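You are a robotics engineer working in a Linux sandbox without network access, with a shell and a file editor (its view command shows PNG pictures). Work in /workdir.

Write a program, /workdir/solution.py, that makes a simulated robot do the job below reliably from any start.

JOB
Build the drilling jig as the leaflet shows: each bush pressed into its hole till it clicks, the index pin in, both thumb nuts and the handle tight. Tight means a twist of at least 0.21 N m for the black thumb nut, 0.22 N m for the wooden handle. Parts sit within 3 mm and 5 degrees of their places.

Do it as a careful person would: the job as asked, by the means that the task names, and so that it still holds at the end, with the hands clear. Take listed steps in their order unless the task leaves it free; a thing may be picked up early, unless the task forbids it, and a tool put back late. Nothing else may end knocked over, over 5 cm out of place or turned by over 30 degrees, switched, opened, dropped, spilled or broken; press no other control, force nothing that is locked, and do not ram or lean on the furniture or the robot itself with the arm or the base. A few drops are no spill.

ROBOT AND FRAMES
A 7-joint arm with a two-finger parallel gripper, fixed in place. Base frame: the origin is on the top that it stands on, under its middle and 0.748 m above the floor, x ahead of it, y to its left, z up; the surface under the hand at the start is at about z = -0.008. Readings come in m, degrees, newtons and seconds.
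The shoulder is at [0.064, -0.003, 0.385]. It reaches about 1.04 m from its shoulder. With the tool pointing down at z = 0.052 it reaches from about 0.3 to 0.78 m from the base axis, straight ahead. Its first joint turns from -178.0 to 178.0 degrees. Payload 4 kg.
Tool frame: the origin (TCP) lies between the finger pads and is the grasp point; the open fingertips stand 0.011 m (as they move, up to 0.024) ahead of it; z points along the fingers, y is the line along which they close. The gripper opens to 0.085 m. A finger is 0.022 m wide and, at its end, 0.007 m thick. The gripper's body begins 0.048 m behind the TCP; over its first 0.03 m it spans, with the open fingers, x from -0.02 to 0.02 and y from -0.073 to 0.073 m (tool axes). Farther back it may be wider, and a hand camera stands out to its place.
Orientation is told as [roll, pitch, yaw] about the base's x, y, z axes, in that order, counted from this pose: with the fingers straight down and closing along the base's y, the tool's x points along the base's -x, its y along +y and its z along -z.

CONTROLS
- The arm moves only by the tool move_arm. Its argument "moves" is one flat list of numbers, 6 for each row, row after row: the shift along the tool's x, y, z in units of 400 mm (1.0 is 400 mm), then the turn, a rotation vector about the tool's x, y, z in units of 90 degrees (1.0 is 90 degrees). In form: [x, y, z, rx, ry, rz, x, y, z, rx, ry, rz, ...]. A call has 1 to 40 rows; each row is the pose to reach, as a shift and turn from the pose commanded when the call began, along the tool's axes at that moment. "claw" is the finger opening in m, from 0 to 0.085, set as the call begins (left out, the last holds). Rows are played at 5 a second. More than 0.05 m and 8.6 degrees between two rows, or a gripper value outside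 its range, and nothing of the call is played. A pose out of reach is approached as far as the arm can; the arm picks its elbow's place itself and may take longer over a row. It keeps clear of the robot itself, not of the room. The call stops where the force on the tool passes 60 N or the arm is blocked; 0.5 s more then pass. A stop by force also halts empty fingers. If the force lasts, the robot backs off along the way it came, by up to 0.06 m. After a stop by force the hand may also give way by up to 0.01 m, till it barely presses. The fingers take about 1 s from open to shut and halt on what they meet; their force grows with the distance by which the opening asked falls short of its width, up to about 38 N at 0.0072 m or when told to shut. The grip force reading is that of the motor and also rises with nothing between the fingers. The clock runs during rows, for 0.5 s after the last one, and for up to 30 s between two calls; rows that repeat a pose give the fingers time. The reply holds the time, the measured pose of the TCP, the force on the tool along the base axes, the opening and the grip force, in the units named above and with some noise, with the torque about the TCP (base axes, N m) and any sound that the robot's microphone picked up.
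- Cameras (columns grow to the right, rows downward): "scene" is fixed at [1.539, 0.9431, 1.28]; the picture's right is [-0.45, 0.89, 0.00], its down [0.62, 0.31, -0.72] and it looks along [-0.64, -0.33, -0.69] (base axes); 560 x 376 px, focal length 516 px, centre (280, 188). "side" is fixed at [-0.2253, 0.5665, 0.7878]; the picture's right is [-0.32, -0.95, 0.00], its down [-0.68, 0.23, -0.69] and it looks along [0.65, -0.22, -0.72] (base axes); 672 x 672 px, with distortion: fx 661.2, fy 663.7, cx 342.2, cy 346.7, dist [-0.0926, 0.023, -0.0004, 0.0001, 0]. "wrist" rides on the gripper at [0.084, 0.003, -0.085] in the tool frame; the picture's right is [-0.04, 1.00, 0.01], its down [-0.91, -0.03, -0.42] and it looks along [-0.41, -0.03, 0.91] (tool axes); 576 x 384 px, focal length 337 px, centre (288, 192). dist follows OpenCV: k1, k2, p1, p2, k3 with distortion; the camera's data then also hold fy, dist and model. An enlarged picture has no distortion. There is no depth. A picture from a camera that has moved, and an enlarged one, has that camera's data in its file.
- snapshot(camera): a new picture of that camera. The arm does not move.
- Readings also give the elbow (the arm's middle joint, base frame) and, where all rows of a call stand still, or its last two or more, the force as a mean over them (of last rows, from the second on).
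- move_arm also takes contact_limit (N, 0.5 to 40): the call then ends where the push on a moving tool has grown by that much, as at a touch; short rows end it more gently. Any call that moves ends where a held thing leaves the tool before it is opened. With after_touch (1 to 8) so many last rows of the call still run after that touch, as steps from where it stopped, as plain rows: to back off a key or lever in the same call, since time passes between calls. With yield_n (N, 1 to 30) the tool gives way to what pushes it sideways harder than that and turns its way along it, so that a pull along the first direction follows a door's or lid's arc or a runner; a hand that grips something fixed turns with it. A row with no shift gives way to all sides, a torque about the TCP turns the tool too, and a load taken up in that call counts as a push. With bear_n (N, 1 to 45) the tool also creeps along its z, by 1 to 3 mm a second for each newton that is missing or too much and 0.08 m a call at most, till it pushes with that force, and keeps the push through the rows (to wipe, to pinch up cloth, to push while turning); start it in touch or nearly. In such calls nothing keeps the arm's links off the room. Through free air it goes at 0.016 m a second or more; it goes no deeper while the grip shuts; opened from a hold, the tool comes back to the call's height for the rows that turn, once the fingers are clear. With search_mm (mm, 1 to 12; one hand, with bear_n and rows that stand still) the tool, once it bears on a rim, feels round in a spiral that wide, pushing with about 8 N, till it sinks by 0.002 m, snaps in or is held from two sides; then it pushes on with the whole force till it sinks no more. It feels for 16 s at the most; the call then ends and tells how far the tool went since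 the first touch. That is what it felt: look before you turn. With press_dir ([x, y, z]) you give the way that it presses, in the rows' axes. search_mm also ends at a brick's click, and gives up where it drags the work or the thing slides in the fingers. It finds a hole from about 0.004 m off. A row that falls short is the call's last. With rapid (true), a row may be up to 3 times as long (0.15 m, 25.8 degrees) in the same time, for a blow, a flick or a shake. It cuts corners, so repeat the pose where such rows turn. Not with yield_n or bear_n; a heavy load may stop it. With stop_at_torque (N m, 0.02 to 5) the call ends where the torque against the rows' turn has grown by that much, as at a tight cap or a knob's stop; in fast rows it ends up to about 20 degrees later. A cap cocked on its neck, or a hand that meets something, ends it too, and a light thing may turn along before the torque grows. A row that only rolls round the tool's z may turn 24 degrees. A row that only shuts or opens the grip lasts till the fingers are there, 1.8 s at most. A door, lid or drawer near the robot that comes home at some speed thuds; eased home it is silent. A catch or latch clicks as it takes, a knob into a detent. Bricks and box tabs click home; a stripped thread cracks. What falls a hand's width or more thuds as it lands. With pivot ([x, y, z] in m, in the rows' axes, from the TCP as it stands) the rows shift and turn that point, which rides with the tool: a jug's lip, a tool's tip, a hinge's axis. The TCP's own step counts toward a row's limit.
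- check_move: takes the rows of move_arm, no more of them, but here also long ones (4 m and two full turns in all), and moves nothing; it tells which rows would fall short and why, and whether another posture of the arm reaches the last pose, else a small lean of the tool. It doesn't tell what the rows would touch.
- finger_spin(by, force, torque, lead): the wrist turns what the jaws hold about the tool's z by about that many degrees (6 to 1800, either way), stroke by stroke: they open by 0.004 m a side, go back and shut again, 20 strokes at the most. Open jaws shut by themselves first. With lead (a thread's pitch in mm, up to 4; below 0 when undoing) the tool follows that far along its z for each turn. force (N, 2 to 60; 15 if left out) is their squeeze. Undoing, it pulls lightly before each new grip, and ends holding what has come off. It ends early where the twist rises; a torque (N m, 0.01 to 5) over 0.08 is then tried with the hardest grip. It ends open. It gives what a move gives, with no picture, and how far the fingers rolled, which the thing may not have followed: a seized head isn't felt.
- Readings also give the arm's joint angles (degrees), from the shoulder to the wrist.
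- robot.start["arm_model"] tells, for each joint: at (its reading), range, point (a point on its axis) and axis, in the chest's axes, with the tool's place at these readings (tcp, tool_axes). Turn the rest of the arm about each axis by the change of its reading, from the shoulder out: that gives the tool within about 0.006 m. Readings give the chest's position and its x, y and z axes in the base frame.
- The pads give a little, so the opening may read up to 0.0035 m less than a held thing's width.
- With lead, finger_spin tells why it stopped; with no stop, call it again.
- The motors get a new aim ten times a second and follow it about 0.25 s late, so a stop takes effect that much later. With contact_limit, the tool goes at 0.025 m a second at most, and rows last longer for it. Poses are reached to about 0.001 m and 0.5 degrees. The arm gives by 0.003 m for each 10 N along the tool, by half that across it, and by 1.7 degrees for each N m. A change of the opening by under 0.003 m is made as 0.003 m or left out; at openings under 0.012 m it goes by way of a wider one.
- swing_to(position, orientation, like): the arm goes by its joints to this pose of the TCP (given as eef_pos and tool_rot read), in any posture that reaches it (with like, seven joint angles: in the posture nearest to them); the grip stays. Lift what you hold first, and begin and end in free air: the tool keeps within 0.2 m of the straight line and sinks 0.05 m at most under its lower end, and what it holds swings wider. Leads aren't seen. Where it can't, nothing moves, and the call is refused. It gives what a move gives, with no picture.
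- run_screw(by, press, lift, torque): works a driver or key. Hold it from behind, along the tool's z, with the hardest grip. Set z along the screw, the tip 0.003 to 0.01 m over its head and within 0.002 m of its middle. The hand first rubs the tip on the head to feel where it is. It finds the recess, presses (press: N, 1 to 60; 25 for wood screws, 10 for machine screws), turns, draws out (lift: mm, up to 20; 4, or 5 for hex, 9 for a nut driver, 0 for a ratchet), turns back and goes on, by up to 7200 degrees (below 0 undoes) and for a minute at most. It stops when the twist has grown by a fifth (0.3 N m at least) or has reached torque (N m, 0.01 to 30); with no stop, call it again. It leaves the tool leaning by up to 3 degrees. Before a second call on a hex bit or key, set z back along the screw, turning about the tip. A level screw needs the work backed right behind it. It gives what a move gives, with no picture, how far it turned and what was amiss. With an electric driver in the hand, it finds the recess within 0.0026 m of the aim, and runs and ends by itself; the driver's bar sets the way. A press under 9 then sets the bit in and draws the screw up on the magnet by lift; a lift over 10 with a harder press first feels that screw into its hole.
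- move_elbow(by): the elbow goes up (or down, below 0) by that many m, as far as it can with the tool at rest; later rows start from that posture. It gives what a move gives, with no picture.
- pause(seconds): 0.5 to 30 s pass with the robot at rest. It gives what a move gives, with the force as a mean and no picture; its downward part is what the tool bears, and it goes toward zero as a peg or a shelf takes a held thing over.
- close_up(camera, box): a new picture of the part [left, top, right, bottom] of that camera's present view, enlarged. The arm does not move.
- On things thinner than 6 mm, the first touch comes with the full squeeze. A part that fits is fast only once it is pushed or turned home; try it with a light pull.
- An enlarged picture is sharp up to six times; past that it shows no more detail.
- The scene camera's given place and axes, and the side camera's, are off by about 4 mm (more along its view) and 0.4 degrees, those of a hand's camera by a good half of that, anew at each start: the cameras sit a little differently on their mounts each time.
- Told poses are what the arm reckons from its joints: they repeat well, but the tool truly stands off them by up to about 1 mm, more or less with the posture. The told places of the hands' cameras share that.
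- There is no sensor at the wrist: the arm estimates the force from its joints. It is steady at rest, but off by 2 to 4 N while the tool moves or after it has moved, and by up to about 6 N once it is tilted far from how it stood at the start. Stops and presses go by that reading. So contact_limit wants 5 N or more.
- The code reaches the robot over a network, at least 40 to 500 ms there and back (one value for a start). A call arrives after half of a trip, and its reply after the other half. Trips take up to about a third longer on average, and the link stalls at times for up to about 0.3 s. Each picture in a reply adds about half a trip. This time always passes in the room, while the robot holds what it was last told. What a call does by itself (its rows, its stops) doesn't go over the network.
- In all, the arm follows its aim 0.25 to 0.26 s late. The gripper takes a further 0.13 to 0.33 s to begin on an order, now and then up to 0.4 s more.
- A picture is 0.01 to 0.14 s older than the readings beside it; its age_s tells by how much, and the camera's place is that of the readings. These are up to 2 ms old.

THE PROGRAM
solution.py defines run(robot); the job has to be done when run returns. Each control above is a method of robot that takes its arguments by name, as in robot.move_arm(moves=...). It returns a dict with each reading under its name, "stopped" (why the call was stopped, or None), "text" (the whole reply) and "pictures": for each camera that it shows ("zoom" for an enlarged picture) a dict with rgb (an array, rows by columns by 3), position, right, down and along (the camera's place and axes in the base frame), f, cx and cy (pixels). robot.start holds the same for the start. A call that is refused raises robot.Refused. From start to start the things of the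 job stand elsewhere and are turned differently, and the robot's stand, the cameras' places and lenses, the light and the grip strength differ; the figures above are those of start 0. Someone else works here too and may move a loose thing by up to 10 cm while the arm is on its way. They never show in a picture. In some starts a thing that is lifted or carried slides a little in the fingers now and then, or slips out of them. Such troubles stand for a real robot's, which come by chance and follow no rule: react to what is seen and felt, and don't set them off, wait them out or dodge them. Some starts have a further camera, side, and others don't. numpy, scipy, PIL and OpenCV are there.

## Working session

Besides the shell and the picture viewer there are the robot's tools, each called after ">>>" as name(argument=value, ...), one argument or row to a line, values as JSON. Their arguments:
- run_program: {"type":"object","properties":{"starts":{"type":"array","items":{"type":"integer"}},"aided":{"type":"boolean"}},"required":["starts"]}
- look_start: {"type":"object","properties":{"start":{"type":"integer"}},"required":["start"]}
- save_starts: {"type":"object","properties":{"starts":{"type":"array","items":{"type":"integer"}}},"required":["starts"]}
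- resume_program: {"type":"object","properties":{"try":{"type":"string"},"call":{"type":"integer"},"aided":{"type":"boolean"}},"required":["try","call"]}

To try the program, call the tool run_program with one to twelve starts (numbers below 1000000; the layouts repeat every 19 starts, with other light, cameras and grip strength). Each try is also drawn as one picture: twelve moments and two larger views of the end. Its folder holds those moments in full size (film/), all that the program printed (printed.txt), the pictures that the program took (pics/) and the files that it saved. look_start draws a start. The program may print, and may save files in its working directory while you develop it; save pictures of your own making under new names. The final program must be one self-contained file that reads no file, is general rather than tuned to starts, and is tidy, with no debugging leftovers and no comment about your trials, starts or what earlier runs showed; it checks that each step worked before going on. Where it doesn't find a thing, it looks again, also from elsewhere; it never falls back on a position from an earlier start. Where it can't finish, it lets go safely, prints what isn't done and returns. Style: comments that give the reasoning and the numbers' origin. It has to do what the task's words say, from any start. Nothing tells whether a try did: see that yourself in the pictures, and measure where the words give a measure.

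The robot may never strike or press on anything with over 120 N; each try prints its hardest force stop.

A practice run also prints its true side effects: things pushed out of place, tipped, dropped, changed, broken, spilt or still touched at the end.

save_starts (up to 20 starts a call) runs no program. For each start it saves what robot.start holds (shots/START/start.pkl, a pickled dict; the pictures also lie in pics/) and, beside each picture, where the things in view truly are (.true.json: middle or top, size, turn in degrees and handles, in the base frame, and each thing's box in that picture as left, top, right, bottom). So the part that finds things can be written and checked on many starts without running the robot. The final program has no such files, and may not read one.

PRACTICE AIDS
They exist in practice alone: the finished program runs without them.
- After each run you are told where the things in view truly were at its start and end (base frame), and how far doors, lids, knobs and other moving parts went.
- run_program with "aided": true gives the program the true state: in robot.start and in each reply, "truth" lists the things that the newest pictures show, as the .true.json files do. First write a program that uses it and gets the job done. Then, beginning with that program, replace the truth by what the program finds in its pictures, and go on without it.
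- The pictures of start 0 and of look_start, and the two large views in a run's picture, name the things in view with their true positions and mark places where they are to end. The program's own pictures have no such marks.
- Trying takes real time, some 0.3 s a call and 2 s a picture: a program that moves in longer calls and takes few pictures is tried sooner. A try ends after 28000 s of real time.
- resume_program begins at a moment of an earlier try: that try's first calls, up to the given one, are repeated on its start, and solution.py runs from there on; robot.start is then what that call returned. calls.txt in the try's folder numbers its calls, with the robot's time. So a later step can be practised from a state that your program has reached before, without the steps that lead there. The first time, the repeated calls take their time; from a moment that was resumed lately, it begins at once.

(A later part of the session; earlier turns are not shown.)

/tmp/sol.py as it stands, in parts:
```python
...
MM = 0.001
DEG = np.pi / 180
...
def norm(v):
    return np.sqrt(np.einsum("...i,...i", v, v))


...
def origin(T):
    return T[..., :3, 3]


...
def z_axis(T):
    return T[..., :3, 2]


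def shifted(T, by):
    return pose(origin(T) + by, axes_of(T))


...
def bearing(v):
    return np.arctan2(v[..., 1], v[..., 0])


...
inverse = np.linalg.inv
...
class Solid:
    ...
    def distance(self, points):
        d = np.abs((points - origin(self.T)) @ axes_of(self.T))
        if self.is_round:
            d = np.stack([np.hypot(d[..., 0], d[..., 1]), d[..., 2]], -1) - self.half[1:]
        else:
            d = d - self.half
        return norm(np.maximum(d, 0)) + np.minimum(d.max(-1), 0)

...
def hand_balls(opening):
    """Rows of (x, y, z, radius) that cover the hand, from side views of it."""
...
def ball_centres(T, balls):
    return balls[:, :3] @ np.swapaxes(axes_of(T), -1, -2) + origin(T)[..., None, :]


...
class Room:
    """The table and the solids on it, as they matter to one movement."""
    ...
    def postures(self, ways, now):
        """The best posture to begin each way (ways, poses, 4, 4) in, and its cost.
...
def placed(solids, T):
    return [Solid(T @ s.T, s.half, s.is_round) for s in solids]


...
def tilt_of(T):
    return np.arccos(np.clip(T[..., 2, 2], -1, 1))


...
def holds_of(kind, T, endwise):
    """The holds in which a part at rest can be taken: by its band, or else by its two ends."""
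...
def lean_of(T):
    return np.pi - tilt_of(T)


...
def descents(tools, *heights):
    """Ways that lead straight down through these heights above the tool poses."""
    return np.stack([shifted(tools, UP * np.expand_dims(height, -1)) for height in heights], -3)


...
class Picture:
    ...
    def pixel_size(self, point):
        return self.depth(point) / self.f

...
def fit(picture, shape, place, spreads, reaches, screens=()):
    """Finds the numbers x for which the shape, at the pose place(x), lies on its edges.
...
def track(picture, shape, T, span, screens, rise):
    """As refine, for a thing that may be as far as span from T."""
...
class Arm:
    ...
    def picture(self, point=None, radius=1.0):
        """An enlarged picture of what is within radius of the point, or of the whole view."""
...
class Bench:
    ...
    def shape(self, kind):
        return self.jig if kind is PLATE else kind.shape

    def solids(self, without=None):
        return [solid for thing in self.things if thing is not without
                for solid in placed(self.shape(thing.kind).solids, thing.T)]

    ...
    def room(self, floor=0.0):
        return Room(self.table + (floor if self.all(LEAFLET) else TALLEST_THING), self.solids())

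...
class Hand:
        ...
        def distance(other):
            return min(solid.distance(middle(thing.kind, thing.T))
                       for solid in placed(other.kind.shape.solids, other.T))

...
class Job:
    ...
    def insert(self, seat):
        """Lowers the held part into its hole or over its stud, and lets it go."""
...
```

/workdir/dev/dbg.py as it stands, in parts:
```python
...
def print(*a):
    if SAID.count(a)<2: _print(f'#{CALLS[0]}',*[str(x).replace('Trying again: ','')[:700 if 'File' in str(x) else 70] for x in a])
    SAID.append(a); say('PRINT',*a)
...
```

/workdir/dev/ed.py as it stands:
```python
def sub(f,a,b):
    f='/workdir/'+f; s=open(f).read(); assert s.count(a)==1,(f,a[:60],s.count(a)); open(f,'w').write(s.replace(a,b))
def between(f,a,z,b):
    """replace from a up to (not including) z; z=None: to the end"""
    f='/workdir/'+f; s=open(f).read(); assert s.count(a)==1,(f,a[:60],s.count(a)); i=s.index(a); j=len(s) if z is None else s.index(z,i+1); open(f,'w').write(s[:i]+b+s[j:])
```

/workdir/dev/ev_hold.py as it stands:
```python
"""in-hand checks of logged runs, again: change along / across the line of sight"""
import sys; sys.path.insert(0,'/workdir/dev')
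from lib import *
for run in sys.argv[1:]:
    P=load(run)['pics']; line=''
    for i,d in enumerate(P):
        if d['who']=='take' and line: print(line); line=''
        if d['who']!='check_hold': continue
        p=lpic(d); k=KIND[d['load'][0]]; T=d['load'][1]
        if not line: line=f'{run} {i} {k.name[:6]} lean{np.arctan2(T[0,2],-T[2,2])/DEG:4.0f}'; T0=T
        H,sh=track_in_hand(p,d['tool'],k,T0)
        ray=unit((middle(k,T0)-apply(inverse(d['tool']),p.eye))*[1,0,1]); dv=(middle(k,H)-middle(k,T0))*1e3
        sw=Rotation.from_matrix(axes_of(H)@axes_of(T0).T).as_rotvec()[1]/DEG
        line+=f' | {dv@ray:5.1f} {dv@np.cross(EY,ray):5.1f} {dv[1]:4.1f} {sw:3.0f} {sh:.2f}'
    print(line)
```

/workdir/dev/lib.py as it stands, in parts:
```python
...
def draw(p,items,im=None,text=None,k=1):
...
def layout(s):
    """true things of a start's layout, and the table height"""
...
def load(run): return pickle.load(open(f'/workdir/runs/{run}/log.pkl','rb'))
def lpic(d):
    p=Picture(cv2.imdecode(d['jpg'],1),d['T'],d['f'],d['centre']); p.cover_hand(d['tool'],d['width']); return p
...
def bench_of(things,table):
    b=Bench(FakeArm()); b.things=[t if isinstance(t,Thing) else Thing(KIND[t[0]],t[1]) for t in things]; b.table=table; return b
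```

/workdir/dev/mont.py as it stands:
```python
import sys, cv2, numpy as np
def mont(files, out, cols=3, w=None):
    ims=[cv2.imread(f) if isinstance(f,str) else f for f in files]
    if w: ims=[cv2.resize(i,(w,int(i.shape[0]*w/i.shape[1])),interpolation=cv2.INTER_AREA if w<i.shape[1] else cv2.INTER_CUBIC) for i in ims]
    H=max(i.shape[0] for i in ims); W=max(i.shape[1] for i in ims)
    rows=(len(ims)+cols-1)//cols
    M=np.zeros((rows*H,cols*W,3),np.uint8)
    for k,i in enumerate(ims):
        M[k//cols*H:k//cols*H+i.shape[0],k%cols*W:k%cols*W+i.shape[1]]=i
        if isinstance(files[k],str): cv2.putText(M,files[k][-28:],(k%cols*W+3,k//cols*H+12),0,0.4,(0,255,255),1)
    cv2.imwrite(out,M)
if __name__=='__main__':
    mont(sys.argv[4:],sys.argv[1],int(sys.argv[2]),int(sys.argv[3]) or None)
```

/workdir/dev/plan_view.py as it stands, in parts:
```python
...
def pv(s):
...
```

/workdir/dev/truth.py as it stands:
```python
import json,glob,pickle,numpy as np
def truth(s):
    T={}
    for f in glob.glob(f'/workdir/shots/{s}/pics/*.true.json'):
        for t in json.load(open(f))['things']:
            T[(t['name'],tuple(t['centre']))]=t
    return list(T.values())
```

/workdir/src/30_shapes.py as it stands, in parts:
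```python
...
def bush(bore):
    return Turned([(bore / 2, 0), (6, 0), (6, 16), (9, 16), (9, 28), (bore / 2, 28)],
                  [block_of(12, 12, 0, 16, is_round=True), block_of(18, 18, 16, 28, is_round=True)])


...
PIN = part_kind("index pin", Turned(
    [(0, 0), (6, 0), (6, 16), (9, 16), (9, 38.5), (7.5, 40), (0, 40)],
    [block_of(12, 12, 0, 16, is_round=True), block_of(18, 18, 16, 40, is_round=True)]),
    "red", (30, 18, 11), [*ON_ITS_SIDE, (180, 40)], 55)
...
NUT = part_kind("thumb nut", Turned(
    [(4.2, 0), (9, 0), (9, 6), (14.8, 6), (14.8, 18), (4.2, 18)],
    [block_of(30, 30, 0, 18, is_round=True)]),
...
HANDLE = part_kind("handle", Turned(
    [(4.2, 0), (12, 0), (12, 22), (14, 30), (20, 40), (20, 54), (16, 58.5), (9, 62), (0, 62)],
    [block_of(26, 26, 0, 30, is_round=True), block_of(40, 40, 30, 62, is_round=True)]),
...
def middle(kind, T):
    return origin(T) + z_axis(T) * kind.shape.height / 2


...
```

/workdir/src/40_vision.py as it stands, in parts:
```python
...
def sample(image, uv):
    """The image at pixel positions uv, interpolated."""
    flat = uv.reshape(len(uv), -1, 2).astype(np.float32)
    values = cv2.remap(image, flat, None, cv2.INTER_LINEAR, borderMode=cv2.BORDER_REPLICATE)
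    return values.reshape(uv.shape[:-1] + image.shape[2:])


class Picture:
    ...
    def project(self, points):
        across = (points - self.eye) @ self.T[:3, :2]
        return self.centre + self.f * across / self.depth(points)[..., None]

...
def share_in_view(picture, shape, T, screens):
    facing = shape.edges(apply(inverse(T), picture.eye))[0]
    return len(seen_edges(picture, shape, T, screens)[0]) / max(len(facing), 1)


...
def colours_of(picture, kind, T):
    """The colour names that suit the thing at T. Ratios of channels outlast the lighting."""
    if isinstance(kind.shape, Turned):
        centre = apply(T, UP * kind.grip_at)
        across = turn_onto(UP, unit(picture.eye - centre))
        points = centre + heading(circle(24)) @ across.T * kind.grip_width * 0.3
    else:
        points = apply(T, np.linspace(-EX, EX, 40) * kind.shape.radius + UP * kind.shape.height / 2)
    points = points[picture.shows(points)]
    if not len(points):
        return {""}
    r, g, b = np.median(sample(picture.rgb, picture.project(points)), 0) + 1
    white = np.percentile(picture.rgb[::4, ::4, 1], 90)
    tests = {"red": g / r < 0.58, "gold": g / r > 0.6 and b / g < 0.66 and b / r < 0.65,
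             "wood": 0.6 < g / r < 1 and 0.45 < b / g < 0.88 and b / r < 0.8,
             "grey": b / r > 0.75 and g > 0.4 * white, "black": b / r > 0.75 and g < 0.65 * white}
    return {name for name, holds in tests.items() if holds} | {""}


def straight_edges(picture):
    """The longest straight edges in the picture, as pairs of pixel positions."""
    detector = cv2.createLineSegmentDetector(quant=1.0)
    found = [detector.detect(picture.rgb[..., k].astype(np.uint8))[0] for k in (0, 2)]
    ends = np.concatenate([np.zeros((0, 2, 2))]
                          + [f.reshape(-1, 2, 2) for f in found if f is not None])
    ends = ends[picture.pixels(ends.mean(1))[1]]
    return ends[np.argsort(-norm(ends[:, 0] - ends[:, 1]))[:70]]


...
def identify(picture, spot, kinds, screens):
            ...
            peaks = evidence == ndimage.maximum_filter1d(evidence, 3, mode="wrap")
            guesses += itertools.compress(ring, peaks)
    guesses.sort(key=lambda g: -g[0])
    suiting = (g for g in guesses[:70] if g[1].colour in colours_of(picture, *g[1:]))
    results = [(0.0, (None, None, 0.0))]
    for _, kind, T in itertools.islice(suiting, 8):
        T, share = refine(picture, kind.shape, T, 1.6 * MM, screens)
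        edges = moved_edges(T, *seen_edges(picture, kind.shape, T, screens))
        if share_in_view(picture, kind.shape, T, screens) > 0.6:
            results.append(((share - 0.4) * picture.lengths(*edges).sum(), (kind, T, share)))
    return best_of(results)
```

```bash
cd /workdir && python3 - <<'E'
import sys; sys.path.insert(0,'dev')
from ed import *
f='src/30_shapes.py'
sub(f,"[(bore / 2, 0), (6, 0), (6, 16), (9, 16), (9, 28), (bore / 2, 28)]","[(bore / 2, 0), (5.93, 0), (5.93, 16), (8.94, 16), (8.94, 28), (bore / 2, 28)]")
sub(f,"bush(8)","bush(7.6)"); sub(f,"bush(5)","bush(4.7)")
sub(f,"[(0, 0), (6, 0), (6, 16), (9, 16), (9, 38.5), (7.5, 40), (0, 40)]","[(0, 0), (5.93, 0), (5.93, 16), (8.94, 16), (8.94, 37), (7.2, 40), (0, 40)]")
sub(f,"(14.8, 6), (14.8, 18)","(14.7, 6), (14.7, 18)")
sub(f,"[(4.2, 0), (12, 0), (12, 22), (14, 30), (20, 40), (20, 54), (16, 58.5), (9, 62), (0, 62)]","[(4.2, 0), (11.9, 0), (11.9, 22), (13.8, 30), (19.9, 40), (19.9, 54.5), (15.5, 58.5), (8.2, 62),\n     (0, 62)]")
f='src/40_vision.py'
between(f,"    r, g, b = np.median(sample(picture.rgb, picture.project(points)), 0) + 1","def straight_edges",'''    r, g, b = sample(picture.rgb, picture.project(points)).T + 1
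    white = np.percentile(picture.rgb[::4, ::4, 1], 90)
    g_r, b_g, b_r, light = np.median([g / r, b / g, b / r, g / white], 1)
    tests = {"red": g_r < 0.58, "gold": g_r > 0.6 and b_g < 0.66 and b_r < 0.65,
             "wood": 0.6 < g_r < 1 and 0.45 < b_g < 0.88 and b_r < 0.8,
             "grey": b_r > 0.75 and light > 0.4, "black": b_r > 0.75 and light < 0.65}
    return {name for name, holds in tests.items() if holds} | {""}


''')
sub(f,"""        if share_in_view(picture, kind.shape, T, screens) > 0.6:
""","""        if (share_in_view(picture, kind.shape, T, screens) > 0.6
                and kind.colour in colours_of(picture, kind, T)):
""")
E
python3 dev/ev_shape.py | sed -n '/index/,/spacer/p;/handle/,$p'; python3 dev/ev_hold.py 013_start0 013_start1 013_start13 | sort -k3,3 -s | cut -c1-150 | grep -v "fence\|spacer"
```

```text
index pin 6
   s 0.0 2.0 34 dr,dz [0.01 0.  ]
   s 0.0 4.0 156 dr,dz [ 0.04 -0.  ]
   s 0.0 5.0 20 dr,dz [0.08 0.05]
   v 5.9 0.0 58 dr,dz [-0.   -0.33]
   v 7.2 40.0 34 dr,dz [ 0.4  -0.82]
   v 8.9 16.0 102 dr,dz [0.01 0.21]
   v 8.9 37.0 78 dr,dz [-0.01  0.14]
spacer 8
handle 6
   s 0.0 2.0 168 dr,dz [ 0.09 -0.  ]
   s 0.0 3.0 60 dr,dz [-0.11  0.03]
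   s 0.0 4.0 84 dr,dz [ 0.05 -0.03]
   s 0.0 5.0 108 dr,dz [ 0.04 -0.  ]
   s 0.0 6.0 36 dr,dz [0.24 0.23]
   s 0.0 7.0 40 dr,dz [-0.02 -0.07]
   v 4.2 0.0 51 dr,dz [-0.05 -0.02]
   v 8.2 62.0 52 dr,dz [-0.09  0.05]
   v 11.9 0.0 219 dr,dz [-0.02  0.  ]
   v 11.9 22.0 6 dr,dz [0.08 0.02]
   v 13.8 30.0 10 dr,dz [ 0.19 -0.05]
   v 15.5 58.5 56 dr,dz [ 0.63 -0.38]
   v 19.9 40.0 27 dr,dz [-0.13 -0.04]
   v 19.9 54.5 49 dr,dz [-0.35  0.24]
013_start0 102 gold b lean -45 |   0.2   0.4  0.0  -0 0.94 |   0.3   0.4  0.0  -0 0.93
013_start0 110 gold b lean -55 |  -0.0  -0.0  0.1  -0 0.88 |   0.0  -0.0  0.0  -0 0.88
013_start0 117 gold b lean  45 |  -0.7   0.0 -0.0   0 1.00 |  -0.7   0.2  0.1   0 0.94
013_start1 34 gold b lean -45 |   0.1   0.1  0.1  -0 0.95 |   0.0   0.1  0.1  -0 0.96
013_start1 41 gold b lean -55 |   0.2  -0.2  0.0  -0 0.85 |   0.3  -0.2  0.1  -0 0.86
013_start1 49 gold b lean -50 |  -0.0   0.0 -0.1  -0 0.95 |   0.1  -0.0 -0.0  -0 0.97
013_start13 78 gold b lean -45 |  -0.7  -0.4 -0.0   0 0.92 |  -0.6  -0.4 -0.0   0 0.94
013_start13 85 gold b lean -45 |  -0.1  -0.1 -0.0  -0 0.93 |  -0.1  -0.1 -0.0  -0 0.94
013_start13 95 gold b lean -45 |  -0.0  -0.2  0.0  -0 0.93 |  -0.1  -0.2  0.1  -0 1.00
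013_start0 213 handle lean -44 |  -0.1   0.1  0.0  -0 0.95 |  -0.8   1.5 -0.7   0 0.71
013_start13 202 handle lean -39 |  -0.6  -0.5 -0.5   0 0.80 |  -0.7  -0.5 -0.6  -0 0.80
013_start0 159 index  lean  25 |  -0.0  -0.3 -0.1   0 0.95 |  -0.2  -0.3 -0.1   0 0.92
013_start1 102 index  lean  -5 |   3.9  -1.1  0.0   0 0.81 |   1.3  -1.0 -0.1  -0 0.77 |   1.2  -1.1 -0.1   0 0.74 |   2.6  -1.1 -0.1   0 0.85 |   0.8
013_start13 144 index  lean  -5 |   3.0  -0.9 -0.1   1 0.87 |  -0.1  -1.1 -0.1   0 0.83 |   0.1  -1.0 -0.1   0 0.90 |   0.4  -1.0 -0.1   0 0.80 |   0.
013_start0 124 silver lean  55 |  -0.7  -0.2 -0.0  -0 0.94 |  -1.0  -0.2  0.0  -0 0.92
013_start0 131 silver lean -55 |  -0.3  -0.0  0.1  -0 0.91 |  -0.2   0.0  0.0  -0 0.93
013_start0 138 silver lean -45 |   0.2   0.7  0.1  -0 0.91 |   0.0   0.7  0.1  -0 0.91
013_start0 152 silver lean  44 |  -1.1   0.6  0.0   0 0.93 |  -1.3   0.6  0.0   0 0.91
013_start1 59 silver lean -45 |  -0.1  -0.6 -0.2  -0 0.90 |   0.1  -0.6 -0.2  -0 0.93
013_start1 66 silver lean -45 |   0.4   0.2 -0.4  -0 0.81
013_start1 74 silver lean -45 |   4.3  -1.0 -0.1  -3 0.95 |   4.5  -1.0 -0.1  -3 0.90
013_start1 84 silver lean  45 |  -0.3   0.1 -0.1  -0 0.98 |  -0.6   0.1 -0.2   0 0.97
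013_start1 93 silver lean  45 |   0.2  -0.5  0.0   0 0.98 |  -0.4  -0.4  0.0   0 0.94 |  -0.4  -0.5 -0.0   0 0.98
013_start13 106 silver lean -45 |  -0.0   0.2 -0.2  -0 0.96 |  -0.0   0.2 -0.2  -0 0.98
013_start13 113 silver lean  45 |  -0.4  -0.6 -0.1   0 0.96 |  -0.5  -0.6 -0.1   0 0.98 |  -0.5  -0.6 -0.1   0 0.98 |  -0.5  -0.6 -0.1   0 0.96
013_start13 125 silver lean  55 |  -0.6  -0.4  0.1   0 0.94 |  -0.7  -0.4  0.1   0 0.94 |  -0.8  -0.4  0.1  -0 0.93
013_start13 134 silver lean  55 |   0.0  -0.5 -0.1   0 0.96 |   0.0  -0.5 -0.1   0 0.99 |  -0.1  -0.5 -0.1  -0 0.98
013_start0 190 thumb  lean  -5 |   0.2   0.2  0.0   0 0.98 |   0.2   0.2  0.0   0 0.94
013_start0 201 thumb  lean  -5 |   0.0  -0.1 -0.0  -0 0.98 |   0.1  -0.1 -0.0  -0 0.95
013_start13 184 thumb  lean  -5 |   0.1  -0.7 -0.0  -0 0.92 |   0.1  -0.7 -0.0   0 0.91
013_start13 193 thumb  lean  -5 |   0.2  -0.8 -0.0  -0 0.95 |   0.3  -0.8 -0.0   0 0.99
```

```bash
cd /workdir && cat dev/plan_view.py dev/ev_ident.py | head -70
```

```text
import sys; sys.path.insert(0,'/workdir/dev')
from truth import *
from mont import mont
import cv2
col={'jig':(90,90,90),'red':(0,0,255),'bee':(60,130,200),'alu':(200,150,150),'gol':(0,190,220),'sil':(150,150,150),'bla':(0,0,0),'woo':(30,90,160),'dri':(100,180,220),'lea':(0,160,0)}
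def pv(s):
    im=np.full((400,330,3),255,np.uint8)
    P=lambda x,y:(int(80+x*220),int(200-y*220))
    for r in (.25,.72): cv2.circle(im,P(.06,0),int(r*220),(220,200,200),1)
    cv2.circle(im,P(0,0),22,(0,0,0),1)
    for t in truth(s):
        a=np.radians(t['yaw']);R=np.array([[np.cos(a),-np.sin(a)],[np.sin(a),np.cos(a)]])
        c=np.array([[1,1],[1,-1],[-1,-1],[-1,1]])*np.array(t['size'][:2])/2@R.T+t['centre'][:2]
        k=t['name'][:3]
        pts=np.array([P(*p) for p in c])
        cv2.polylines(im,[pts],True,col[k],2) if k in('jig','lea','dri') else cv2.fillPoly(im,[pts],col[k])
        if k=='jig':
            for x in(-.09,0,.09): cv2.circle(im,P(*(R@[x,.03]+t['centre'][:2])),2,(0,0,0),-1)
    cv2.putText(im,f'{s} ({s%19})',(5,20),0,.6,(0,0,0),2)
    cv2.rectangle(im,(0,0),(329,399),(0,0,0))
    return im
if __name__=='__main__':
    mont([pv(int(s)) for s in sys.argv[1:]],'/workdir/view/a.png',6)
import os; os.environ['OMP_NUM_THREADS']=os.environ['OPENBLAS_NUM_THREADS']='1'
import sys; sys.path.insert(0,'/workdir/dev')
from lib import *
from multiprocessing import Pool
cv2.setNumThreads(1)
def one(run):
    L=load(run); true,table=layout(int(run.split('start')[1])); out=[]
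    for i,d in enumerate(L['pics']):
        if d['who'] not in('note_part','close_look'): continue
        p=lpic(d); spot=d['point']-UP*12*MM
        near=min([t for t in true if t.kind in TURNED_KINDS],key=lambda t:norm((middle(t.kind,t.T)-spot)[:2]))
        off=norm((middle(near.kind,near.T)-spot)[:2])
        if off>.03 and run[:3]=='010' and i%3: continue
        b=bench_of([t for t in true if t.kind in FLAT_KINDS],d['table'])
        t=time.time(); kind,T,share=identify(p,spot,TURNED_KINDS,b.screens()); t=time.time()-t
        ok=kind is near.kind and norm(origin(T)-origin(near.T))<5*MM
        ln=p.lengths(*moved_edges(T,*seen_edges(p,kind.shape,T,b.screens()))).sum() if kind else 0
        vis=share_in_view(p,near.kind.shape,near.T,b.screens()) if off<.025 else 0
        im=draw(p,[(kind.shape,T)] if kind else [],text=f'{run[9:]}:{i} {kind and kind.name} {share:.2f} o{off*1e3:.0f} g{p.grain:.1f}',k=.5)
        out.append(dict(run=run,i=i,who=d['who'],true=near.kind.name if vis>.7 else None,kind=kind and kind.name,ok=ok,share=share,ln=ln,t=t,im=im,tilt=kind and round(tilt_of(T)/DEG),err=ok and (middle(kind,T)-middle(kind,near.T))*1e3))
    return out
if __name__=='__main__':
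    R=sum(Pool(2).map(one,[r[5:] for r in sorted(glob.glob('runs/01[01]*'))],1),[]); pickle.dump(R,open('/tmp/ev.pkl','wb'))
    print('time',np.mean([r['t'] for r in R]))
    for who in('note_part','close_look'):
      for k in TURNED_KINDS:
        S=[r for r in R if r['true']==k.name and r['who']==who]; g=[r['share'] for r in S if r['ok']]
        print(who,k.name,len(g),'/',len(S),np.percentile(g,[0,10,50]),'len',np.median([r['ln'] for r in S]))
    F=sorted([r for r in R if not r['ok']],key=lambda r:-r['share']); print(len(F),[(r['kind'],r['tilt'],round(r['share'],2),round(r['ln'])) for r in F[:14]])
    M=[r for r in R if r['true'] and not r['ok']][:21]; M+=sorted([r for r in R if r['ok']],key=lambda r:r['share'])[:28-len(M)]
    mont([r['im'] for r in F[:14]+M],'view/a.png',7)
```

```bash
cd /workdir && python3 - <<'E'
import sys; sys.path.insert(0,'dev')
from ed import *
sub('src/30_shapes.py',"(8.94, 37), (7.2, 40), (0, 40)]","(8.94, 37), (6.7, 40), (0, 40)]")
sub('src/30_shapes.py',"(19.9, 54.5), (15.5, 58.5)","(19.9, 54.2), (16.3, 58.2)")
sub('src/30_shapes.py',"(5.93, 16), (8.94, 16), (8.94, 28)","(5.93, 16), (8.97, 16), (8.97, 28)")
from lib import *
ims=[]
for run,js in (('013_start1',(101,102,103)),('013_start13',(143,144,145))):
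    P=load(run)['pics']
    for j in js:
        d=P[j]; p=lpic(d)
        if d['load']:
            T=d['tool']@P[js[1]]['load'][1]
            pl=lambda x: shifted(T,d['tool'][:3,0]*x[0]+d['tool'][:3,1]*x[1])
            x,s=fit(p,PIN.shape,pl,[2*MM,MM],np.geomspace(2,.5,4)*MM); T=pl(x); print(x*1e3,s)
        else: T,s=track(p,PIN.shape,[T for k,T in d['things'] if k=='index pin'][0],6*MM,(),.01*MM); print(s)
        k=p.pixel_size(origin(T))/0.000085
        im=draw(p,[(PIN.shape,T)],k=k); u=(p.project(middle(PIN,T))*k).astype(int)
        im=np.pad(im,((400,400),(400,400),(0,0)))[u[1]+130:u[1]+730,u[0]+200:u[0]+600]; ims.append(im)
mont(ims,'view/a.png',3)
E
```

```text
0.9944988489151001
[-1.565 -0.112] 0.8350069522857666
[-1.55  -0.095] 0.821608304977417
0.9749457240104675
[-1.293 -0.183] 0.9442525506019592
[-1.308 -0.106] 0.854601263999939
```

View /workdir/view/a.png

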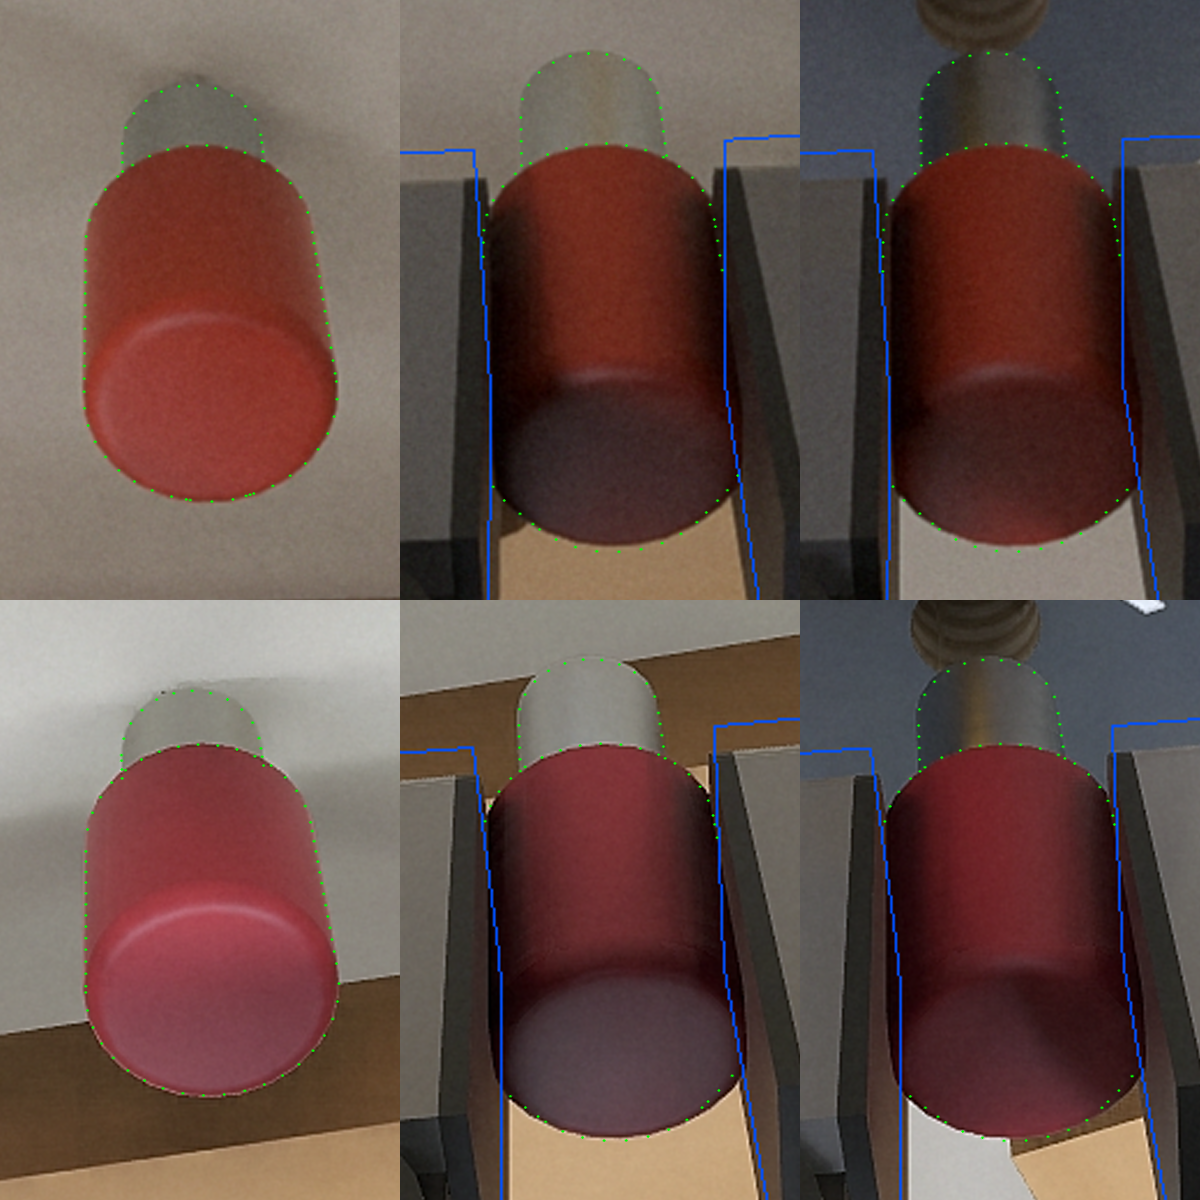

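```bash
cd /workdir && python3 dev/ev_hold.py 013_start0 013_start1 013_start13 | grep index | cut -c1-250; python3 - <<'E'
import sys; sys.path.insert(0,'dev')
from lib import *
ims=[]
for s in (11,12):
    for c in('scene','side'):
        f=glob.glob(f'shots/{s}/pics/*{c}.png') or [g for d in os.listdir('shots') if int(d)%19==s for g in glob.glob(f'shots/{d}/pics/*{c}.png')]
        if f: ims.append(cv2.imread(f[0]))
    th,t=layout(s)
    print(s,t,'; '.join(f"{x.kind.name} {np.round(middle(x.kind,x.T)[:2],3)} {bearing(x.T[:,0] if tilt_of(x.T)<.3 else x.T[:,2])/DEG:.0f}" for x in th))
from plan_view import pv
ims+=[pv(11),pv(12)]
mont(ims,'view/a.png',3)
E
```

```text
013_start0 159 index  lean  25 |  -0.0  -0.3 -0.1   0 0.95 |  -0.2  -0.3 -0.1   0 0.92
013_start1 102 index  lean  -5 |   0.7  -1.2 -0.1   0 0.82 |   0.8  -1.2 -0.1   0 0.84 |   0.6  -1.3 -0.1   0 0.82 |   0.4  -1.3 -0.1   0 0.85 |   0.4  -1.3 -0.0   0 0.81
013_start13 144 index  lean  -5 |   0.0  -1.0 -0.2   0 0.81 |  -0.4  -1.2 -0.1   0 0.84 |  -0.5  -1.2 -0.1   0 0.94 |  -0.4  -1.2 -0.1   0 0.86 |  -0.6  -1.2 -0.0   0 0.93 |  -0.4  -1.2 -0.0   0 0.83 |  -0.4  -1.2 -0.0   0 0.86
11 -0.001 jig plate [ 0.138 -0.556] 126; index pin [-0.131 -0.365] -31; fence [ 0.268 -0.339] -38; spacer [ 0.222 -0.404] 153; spacer [ 0.358 -0.652] -121; gold bush [-0.081 -0.555] 61; gold bush [ 0.058 -0.255] 124; silver bush [ 0.096 -0.186] 19; silver bush [-0.024 -0.163] -169; silver bush [ 0.138 -0.312] -14; silver bush [-0.134 -0.263] -2; gold bush [ 0.044 -0.155] 160; thumb nut [ 0.455 -0.523] 108; thumb nut [ 0.533 -0.604] 56; handle [ 0.28  -0.437] 138; leaflet [ 0.267 -0.257] -40
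12 -0.001 jig plate [0.714 0.16 ] -39; index pin [0.621 0.062] -139; fence [0.429 0.264] 55; spacer [0.544 0.37 ] 118; spacer [0.91  0.334] -177; gold bush [ 0.294 -0.049] -147; gold bush [ 0.5   -0.132] 111; silver bush [0.27 0.05] 178; silver bush [0.316 0.079] 24; silver bush [0.528 0.064] -38; silver bush [ 0.56  -0.108] 157; gold bush [0.42  0.146] 68; thumb nut [0.52  0.172] -111; thumb nut [0.703 0.383] 48; handle [0.823 0.358] -166; drilled block [ 0.456 -0.033] 50; leaflet [0.438 0.348] 50
```

View /workdir/view/a.png

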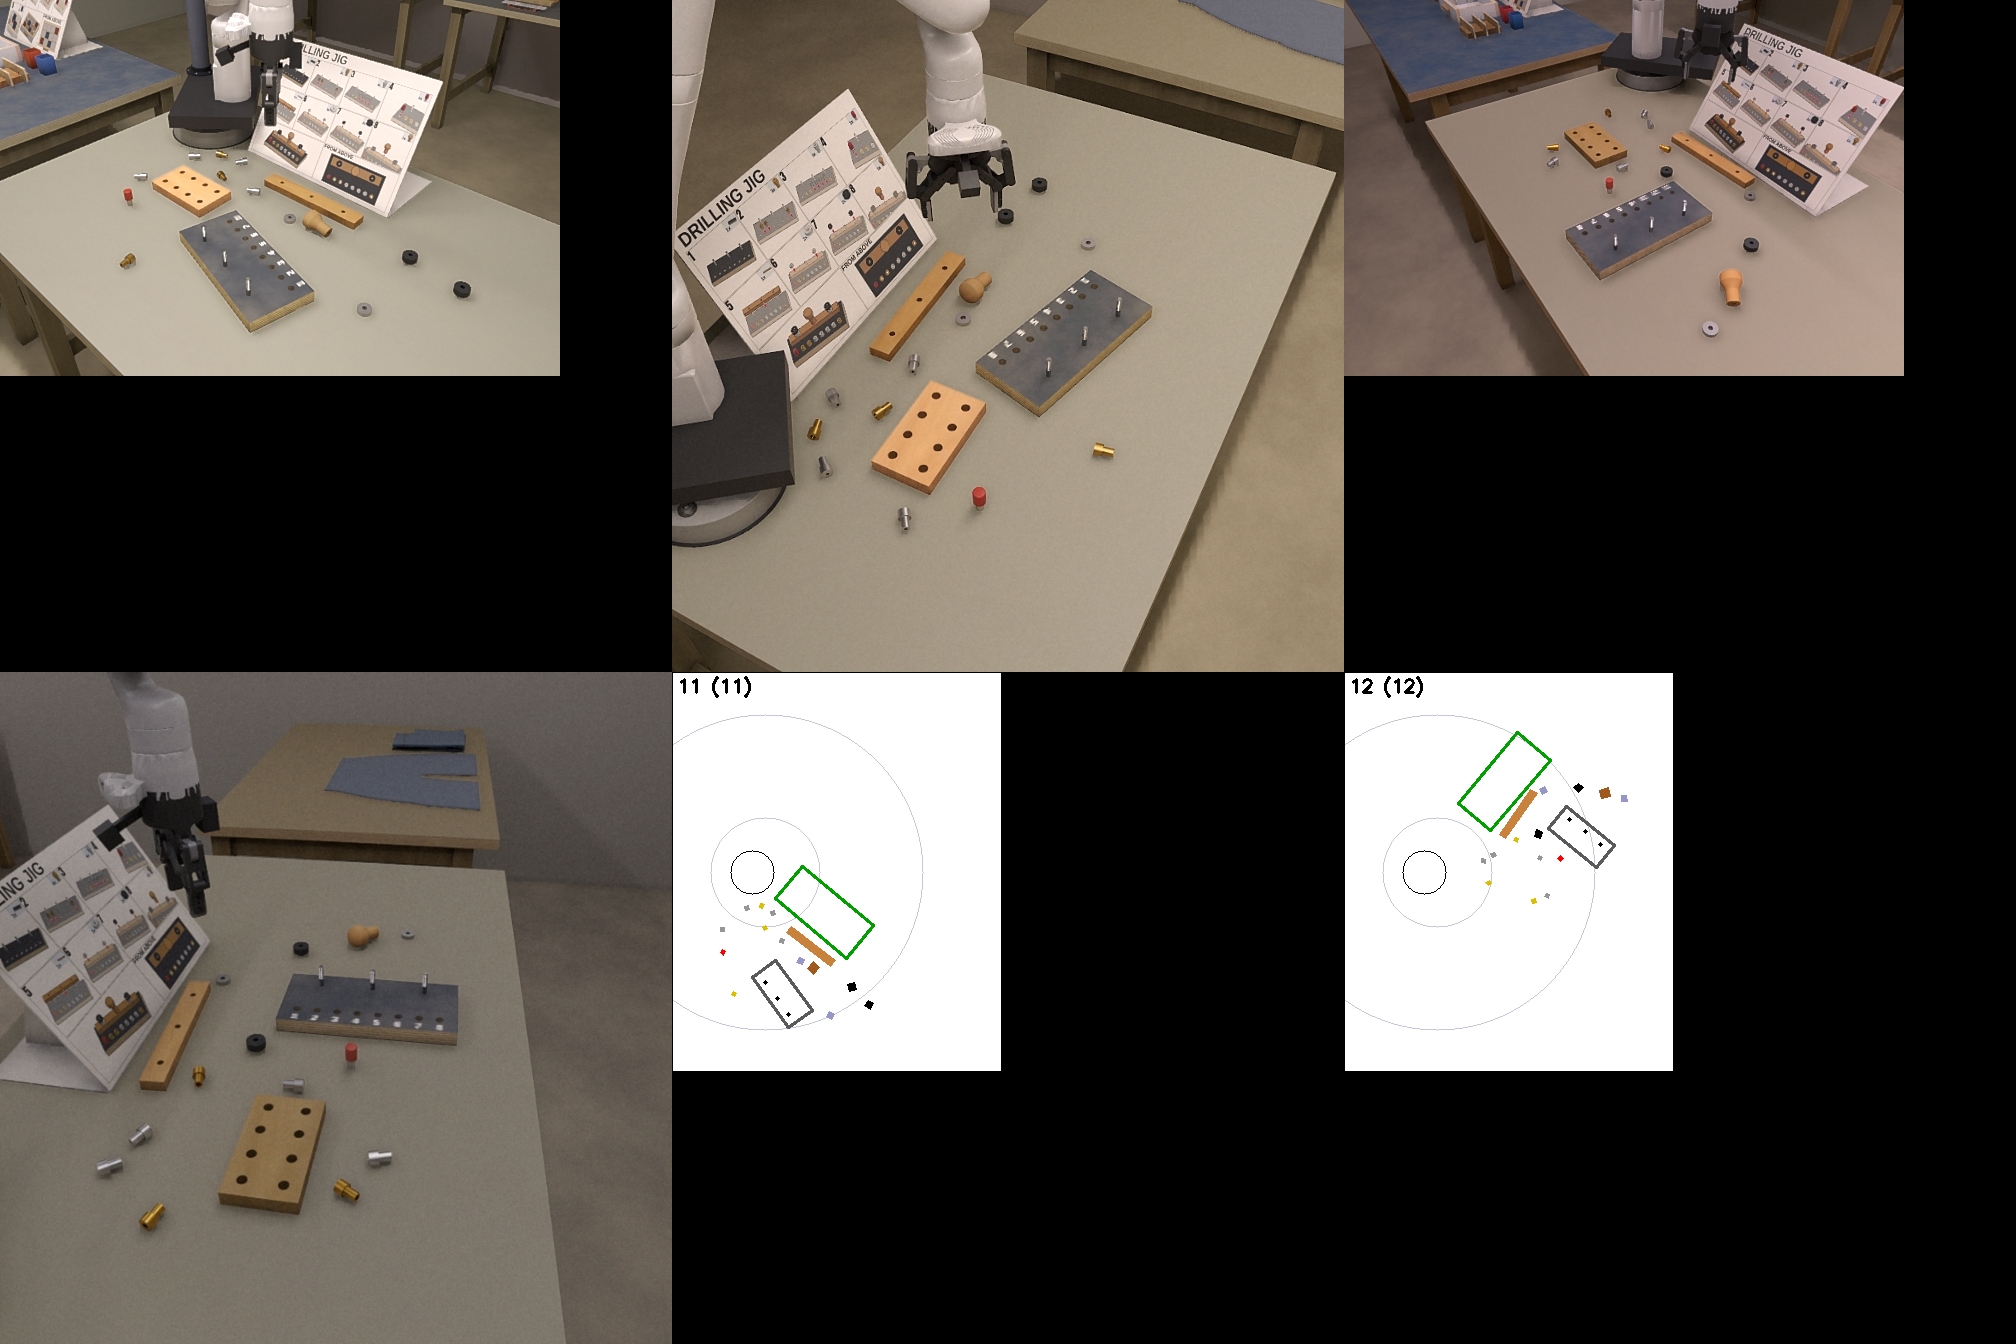

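```bash
cd /workdir && python3 - <<'E'
import sys; sys.path.insert(0,'dev')
from lib import *
th,table=layout(11); b=bench_of(th,table); h=Hand(b)
thing=[t for t in th if norm(middle(t.kind,t.T)[:2]-[.044,-.155])<.01][0]; kind=thing.kind
sol_=b.solids(thing)+placed(kind.shape.solids,thing.T); room=Room(table,sol_)
names=['slab','foot','col','pole']+[t.kind.name for t in th if t is not thing for s in b.shape(t.kind).solids]+['self']*2
holds,width=holds_of(kind,thing.T,True)
tools=thing.T@inverse(holds); ways=descents(tools,45*MM,20*MM,0)
balls=hand_balls(width+6*MM)
q,c=room.postures(ways,b.arm.q)
for k in range(0,len(ways),2):
    C=ball_centres(ways[k],balls); g=[(s.distance(C)-balls[:,3]*1.1).min() for s in room.solids]
    print(k,round(lean_of(tools[k])/DEG),z_axis(tools[k]).round(2),round(c[k],1),names[np.argmin(g)],round(min(g)*1e3,1),round(((C[...,2]-balls[:,3]*1.1).min()-table)*1e3,1))
E
python3 dev/ev_plan.py 11
```

```text
0 60 [-0.3  -0.81 -0.5 ] inf col -68.7 1.8
2 55 [-0.28 -0.77 -0.57] inf col -67.5 1.8
4 50 [-0.26 -0.72 -0.64] inf col -67.9 1.8
6 45 [-0.24 -0.66 -0.71] inf col -68.5 1.9
8 40 [-0.22 -0.6  -0.77] inf col -68.4 1.9
10 35 [-0.2  -0.54 -0.82] inf col -67.8 1.9
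12 30 [-0.17 -0.47 -0.87] inf col -66.9 2.0
14 25 [-0.14 -0.4  -0.91] inf col -56.6 2.0
16 20 [-0.12 -0.32 -0.94] inf col -40.9 2.0
18 15 [-0.09 -0.24 -0.97] inf slab -33.9 2.0
20 10 [-0.06 -0.16 -0.98] inf slab -29.9 2.0
22 5 [-0.03 -0.08 -1.  ] inf slab -29.7 2.0
24 0 [ 0.  0. -1.] inf slab -27.3 1.7
26 5 [ 0.03  0.08 -1.  ] inf slab -20.3 2.0
28 10 [ 0.06  0.16 -0.98] inf slab -13.8 2.0
30 15 [ 0.09  0.24 -0.97] inf slab -8.4 2.0
32 20 [ 0.12  0.32 -0.94] 1.6 slab -3.0 2.0
34 25 [ 0.14  0.4  -0.91] 1.0 slab -0.7 2.0
36 30 [ 0.17  0.47 -0.87] 0.6 slab -0.5 2.0
38 35 [ 0.2   0.54 -0.82] 0.4 slab -0.6 1.9
40 40 [ 0.22  0.6  -0.77] 0.4 slab -1.3 1.9
42 45 [ 0.24  0.66 -0.71] 0.3 slab -1.7 1.9
44 50 [ 0.26  0.72 -0.64] 0.3 slab -1.9 -3.6
46 55 [ 0.28  0.77 -0.57] 0.3 slab -1.8 -15.8
48 60 [ 0.3   0.81 -0.5 ] 0.3 slab -1.7 -28.0
11 [4s] go11/45 go18/45/o12/s25 goinf/60@0.16 si36/20/E@0.19 si37/20/E@0.18 si12/45/o12 si12/50 in3/5 fe3/5 sp3/0 sp3/0 th1/0 th2/10 ha7/35
```

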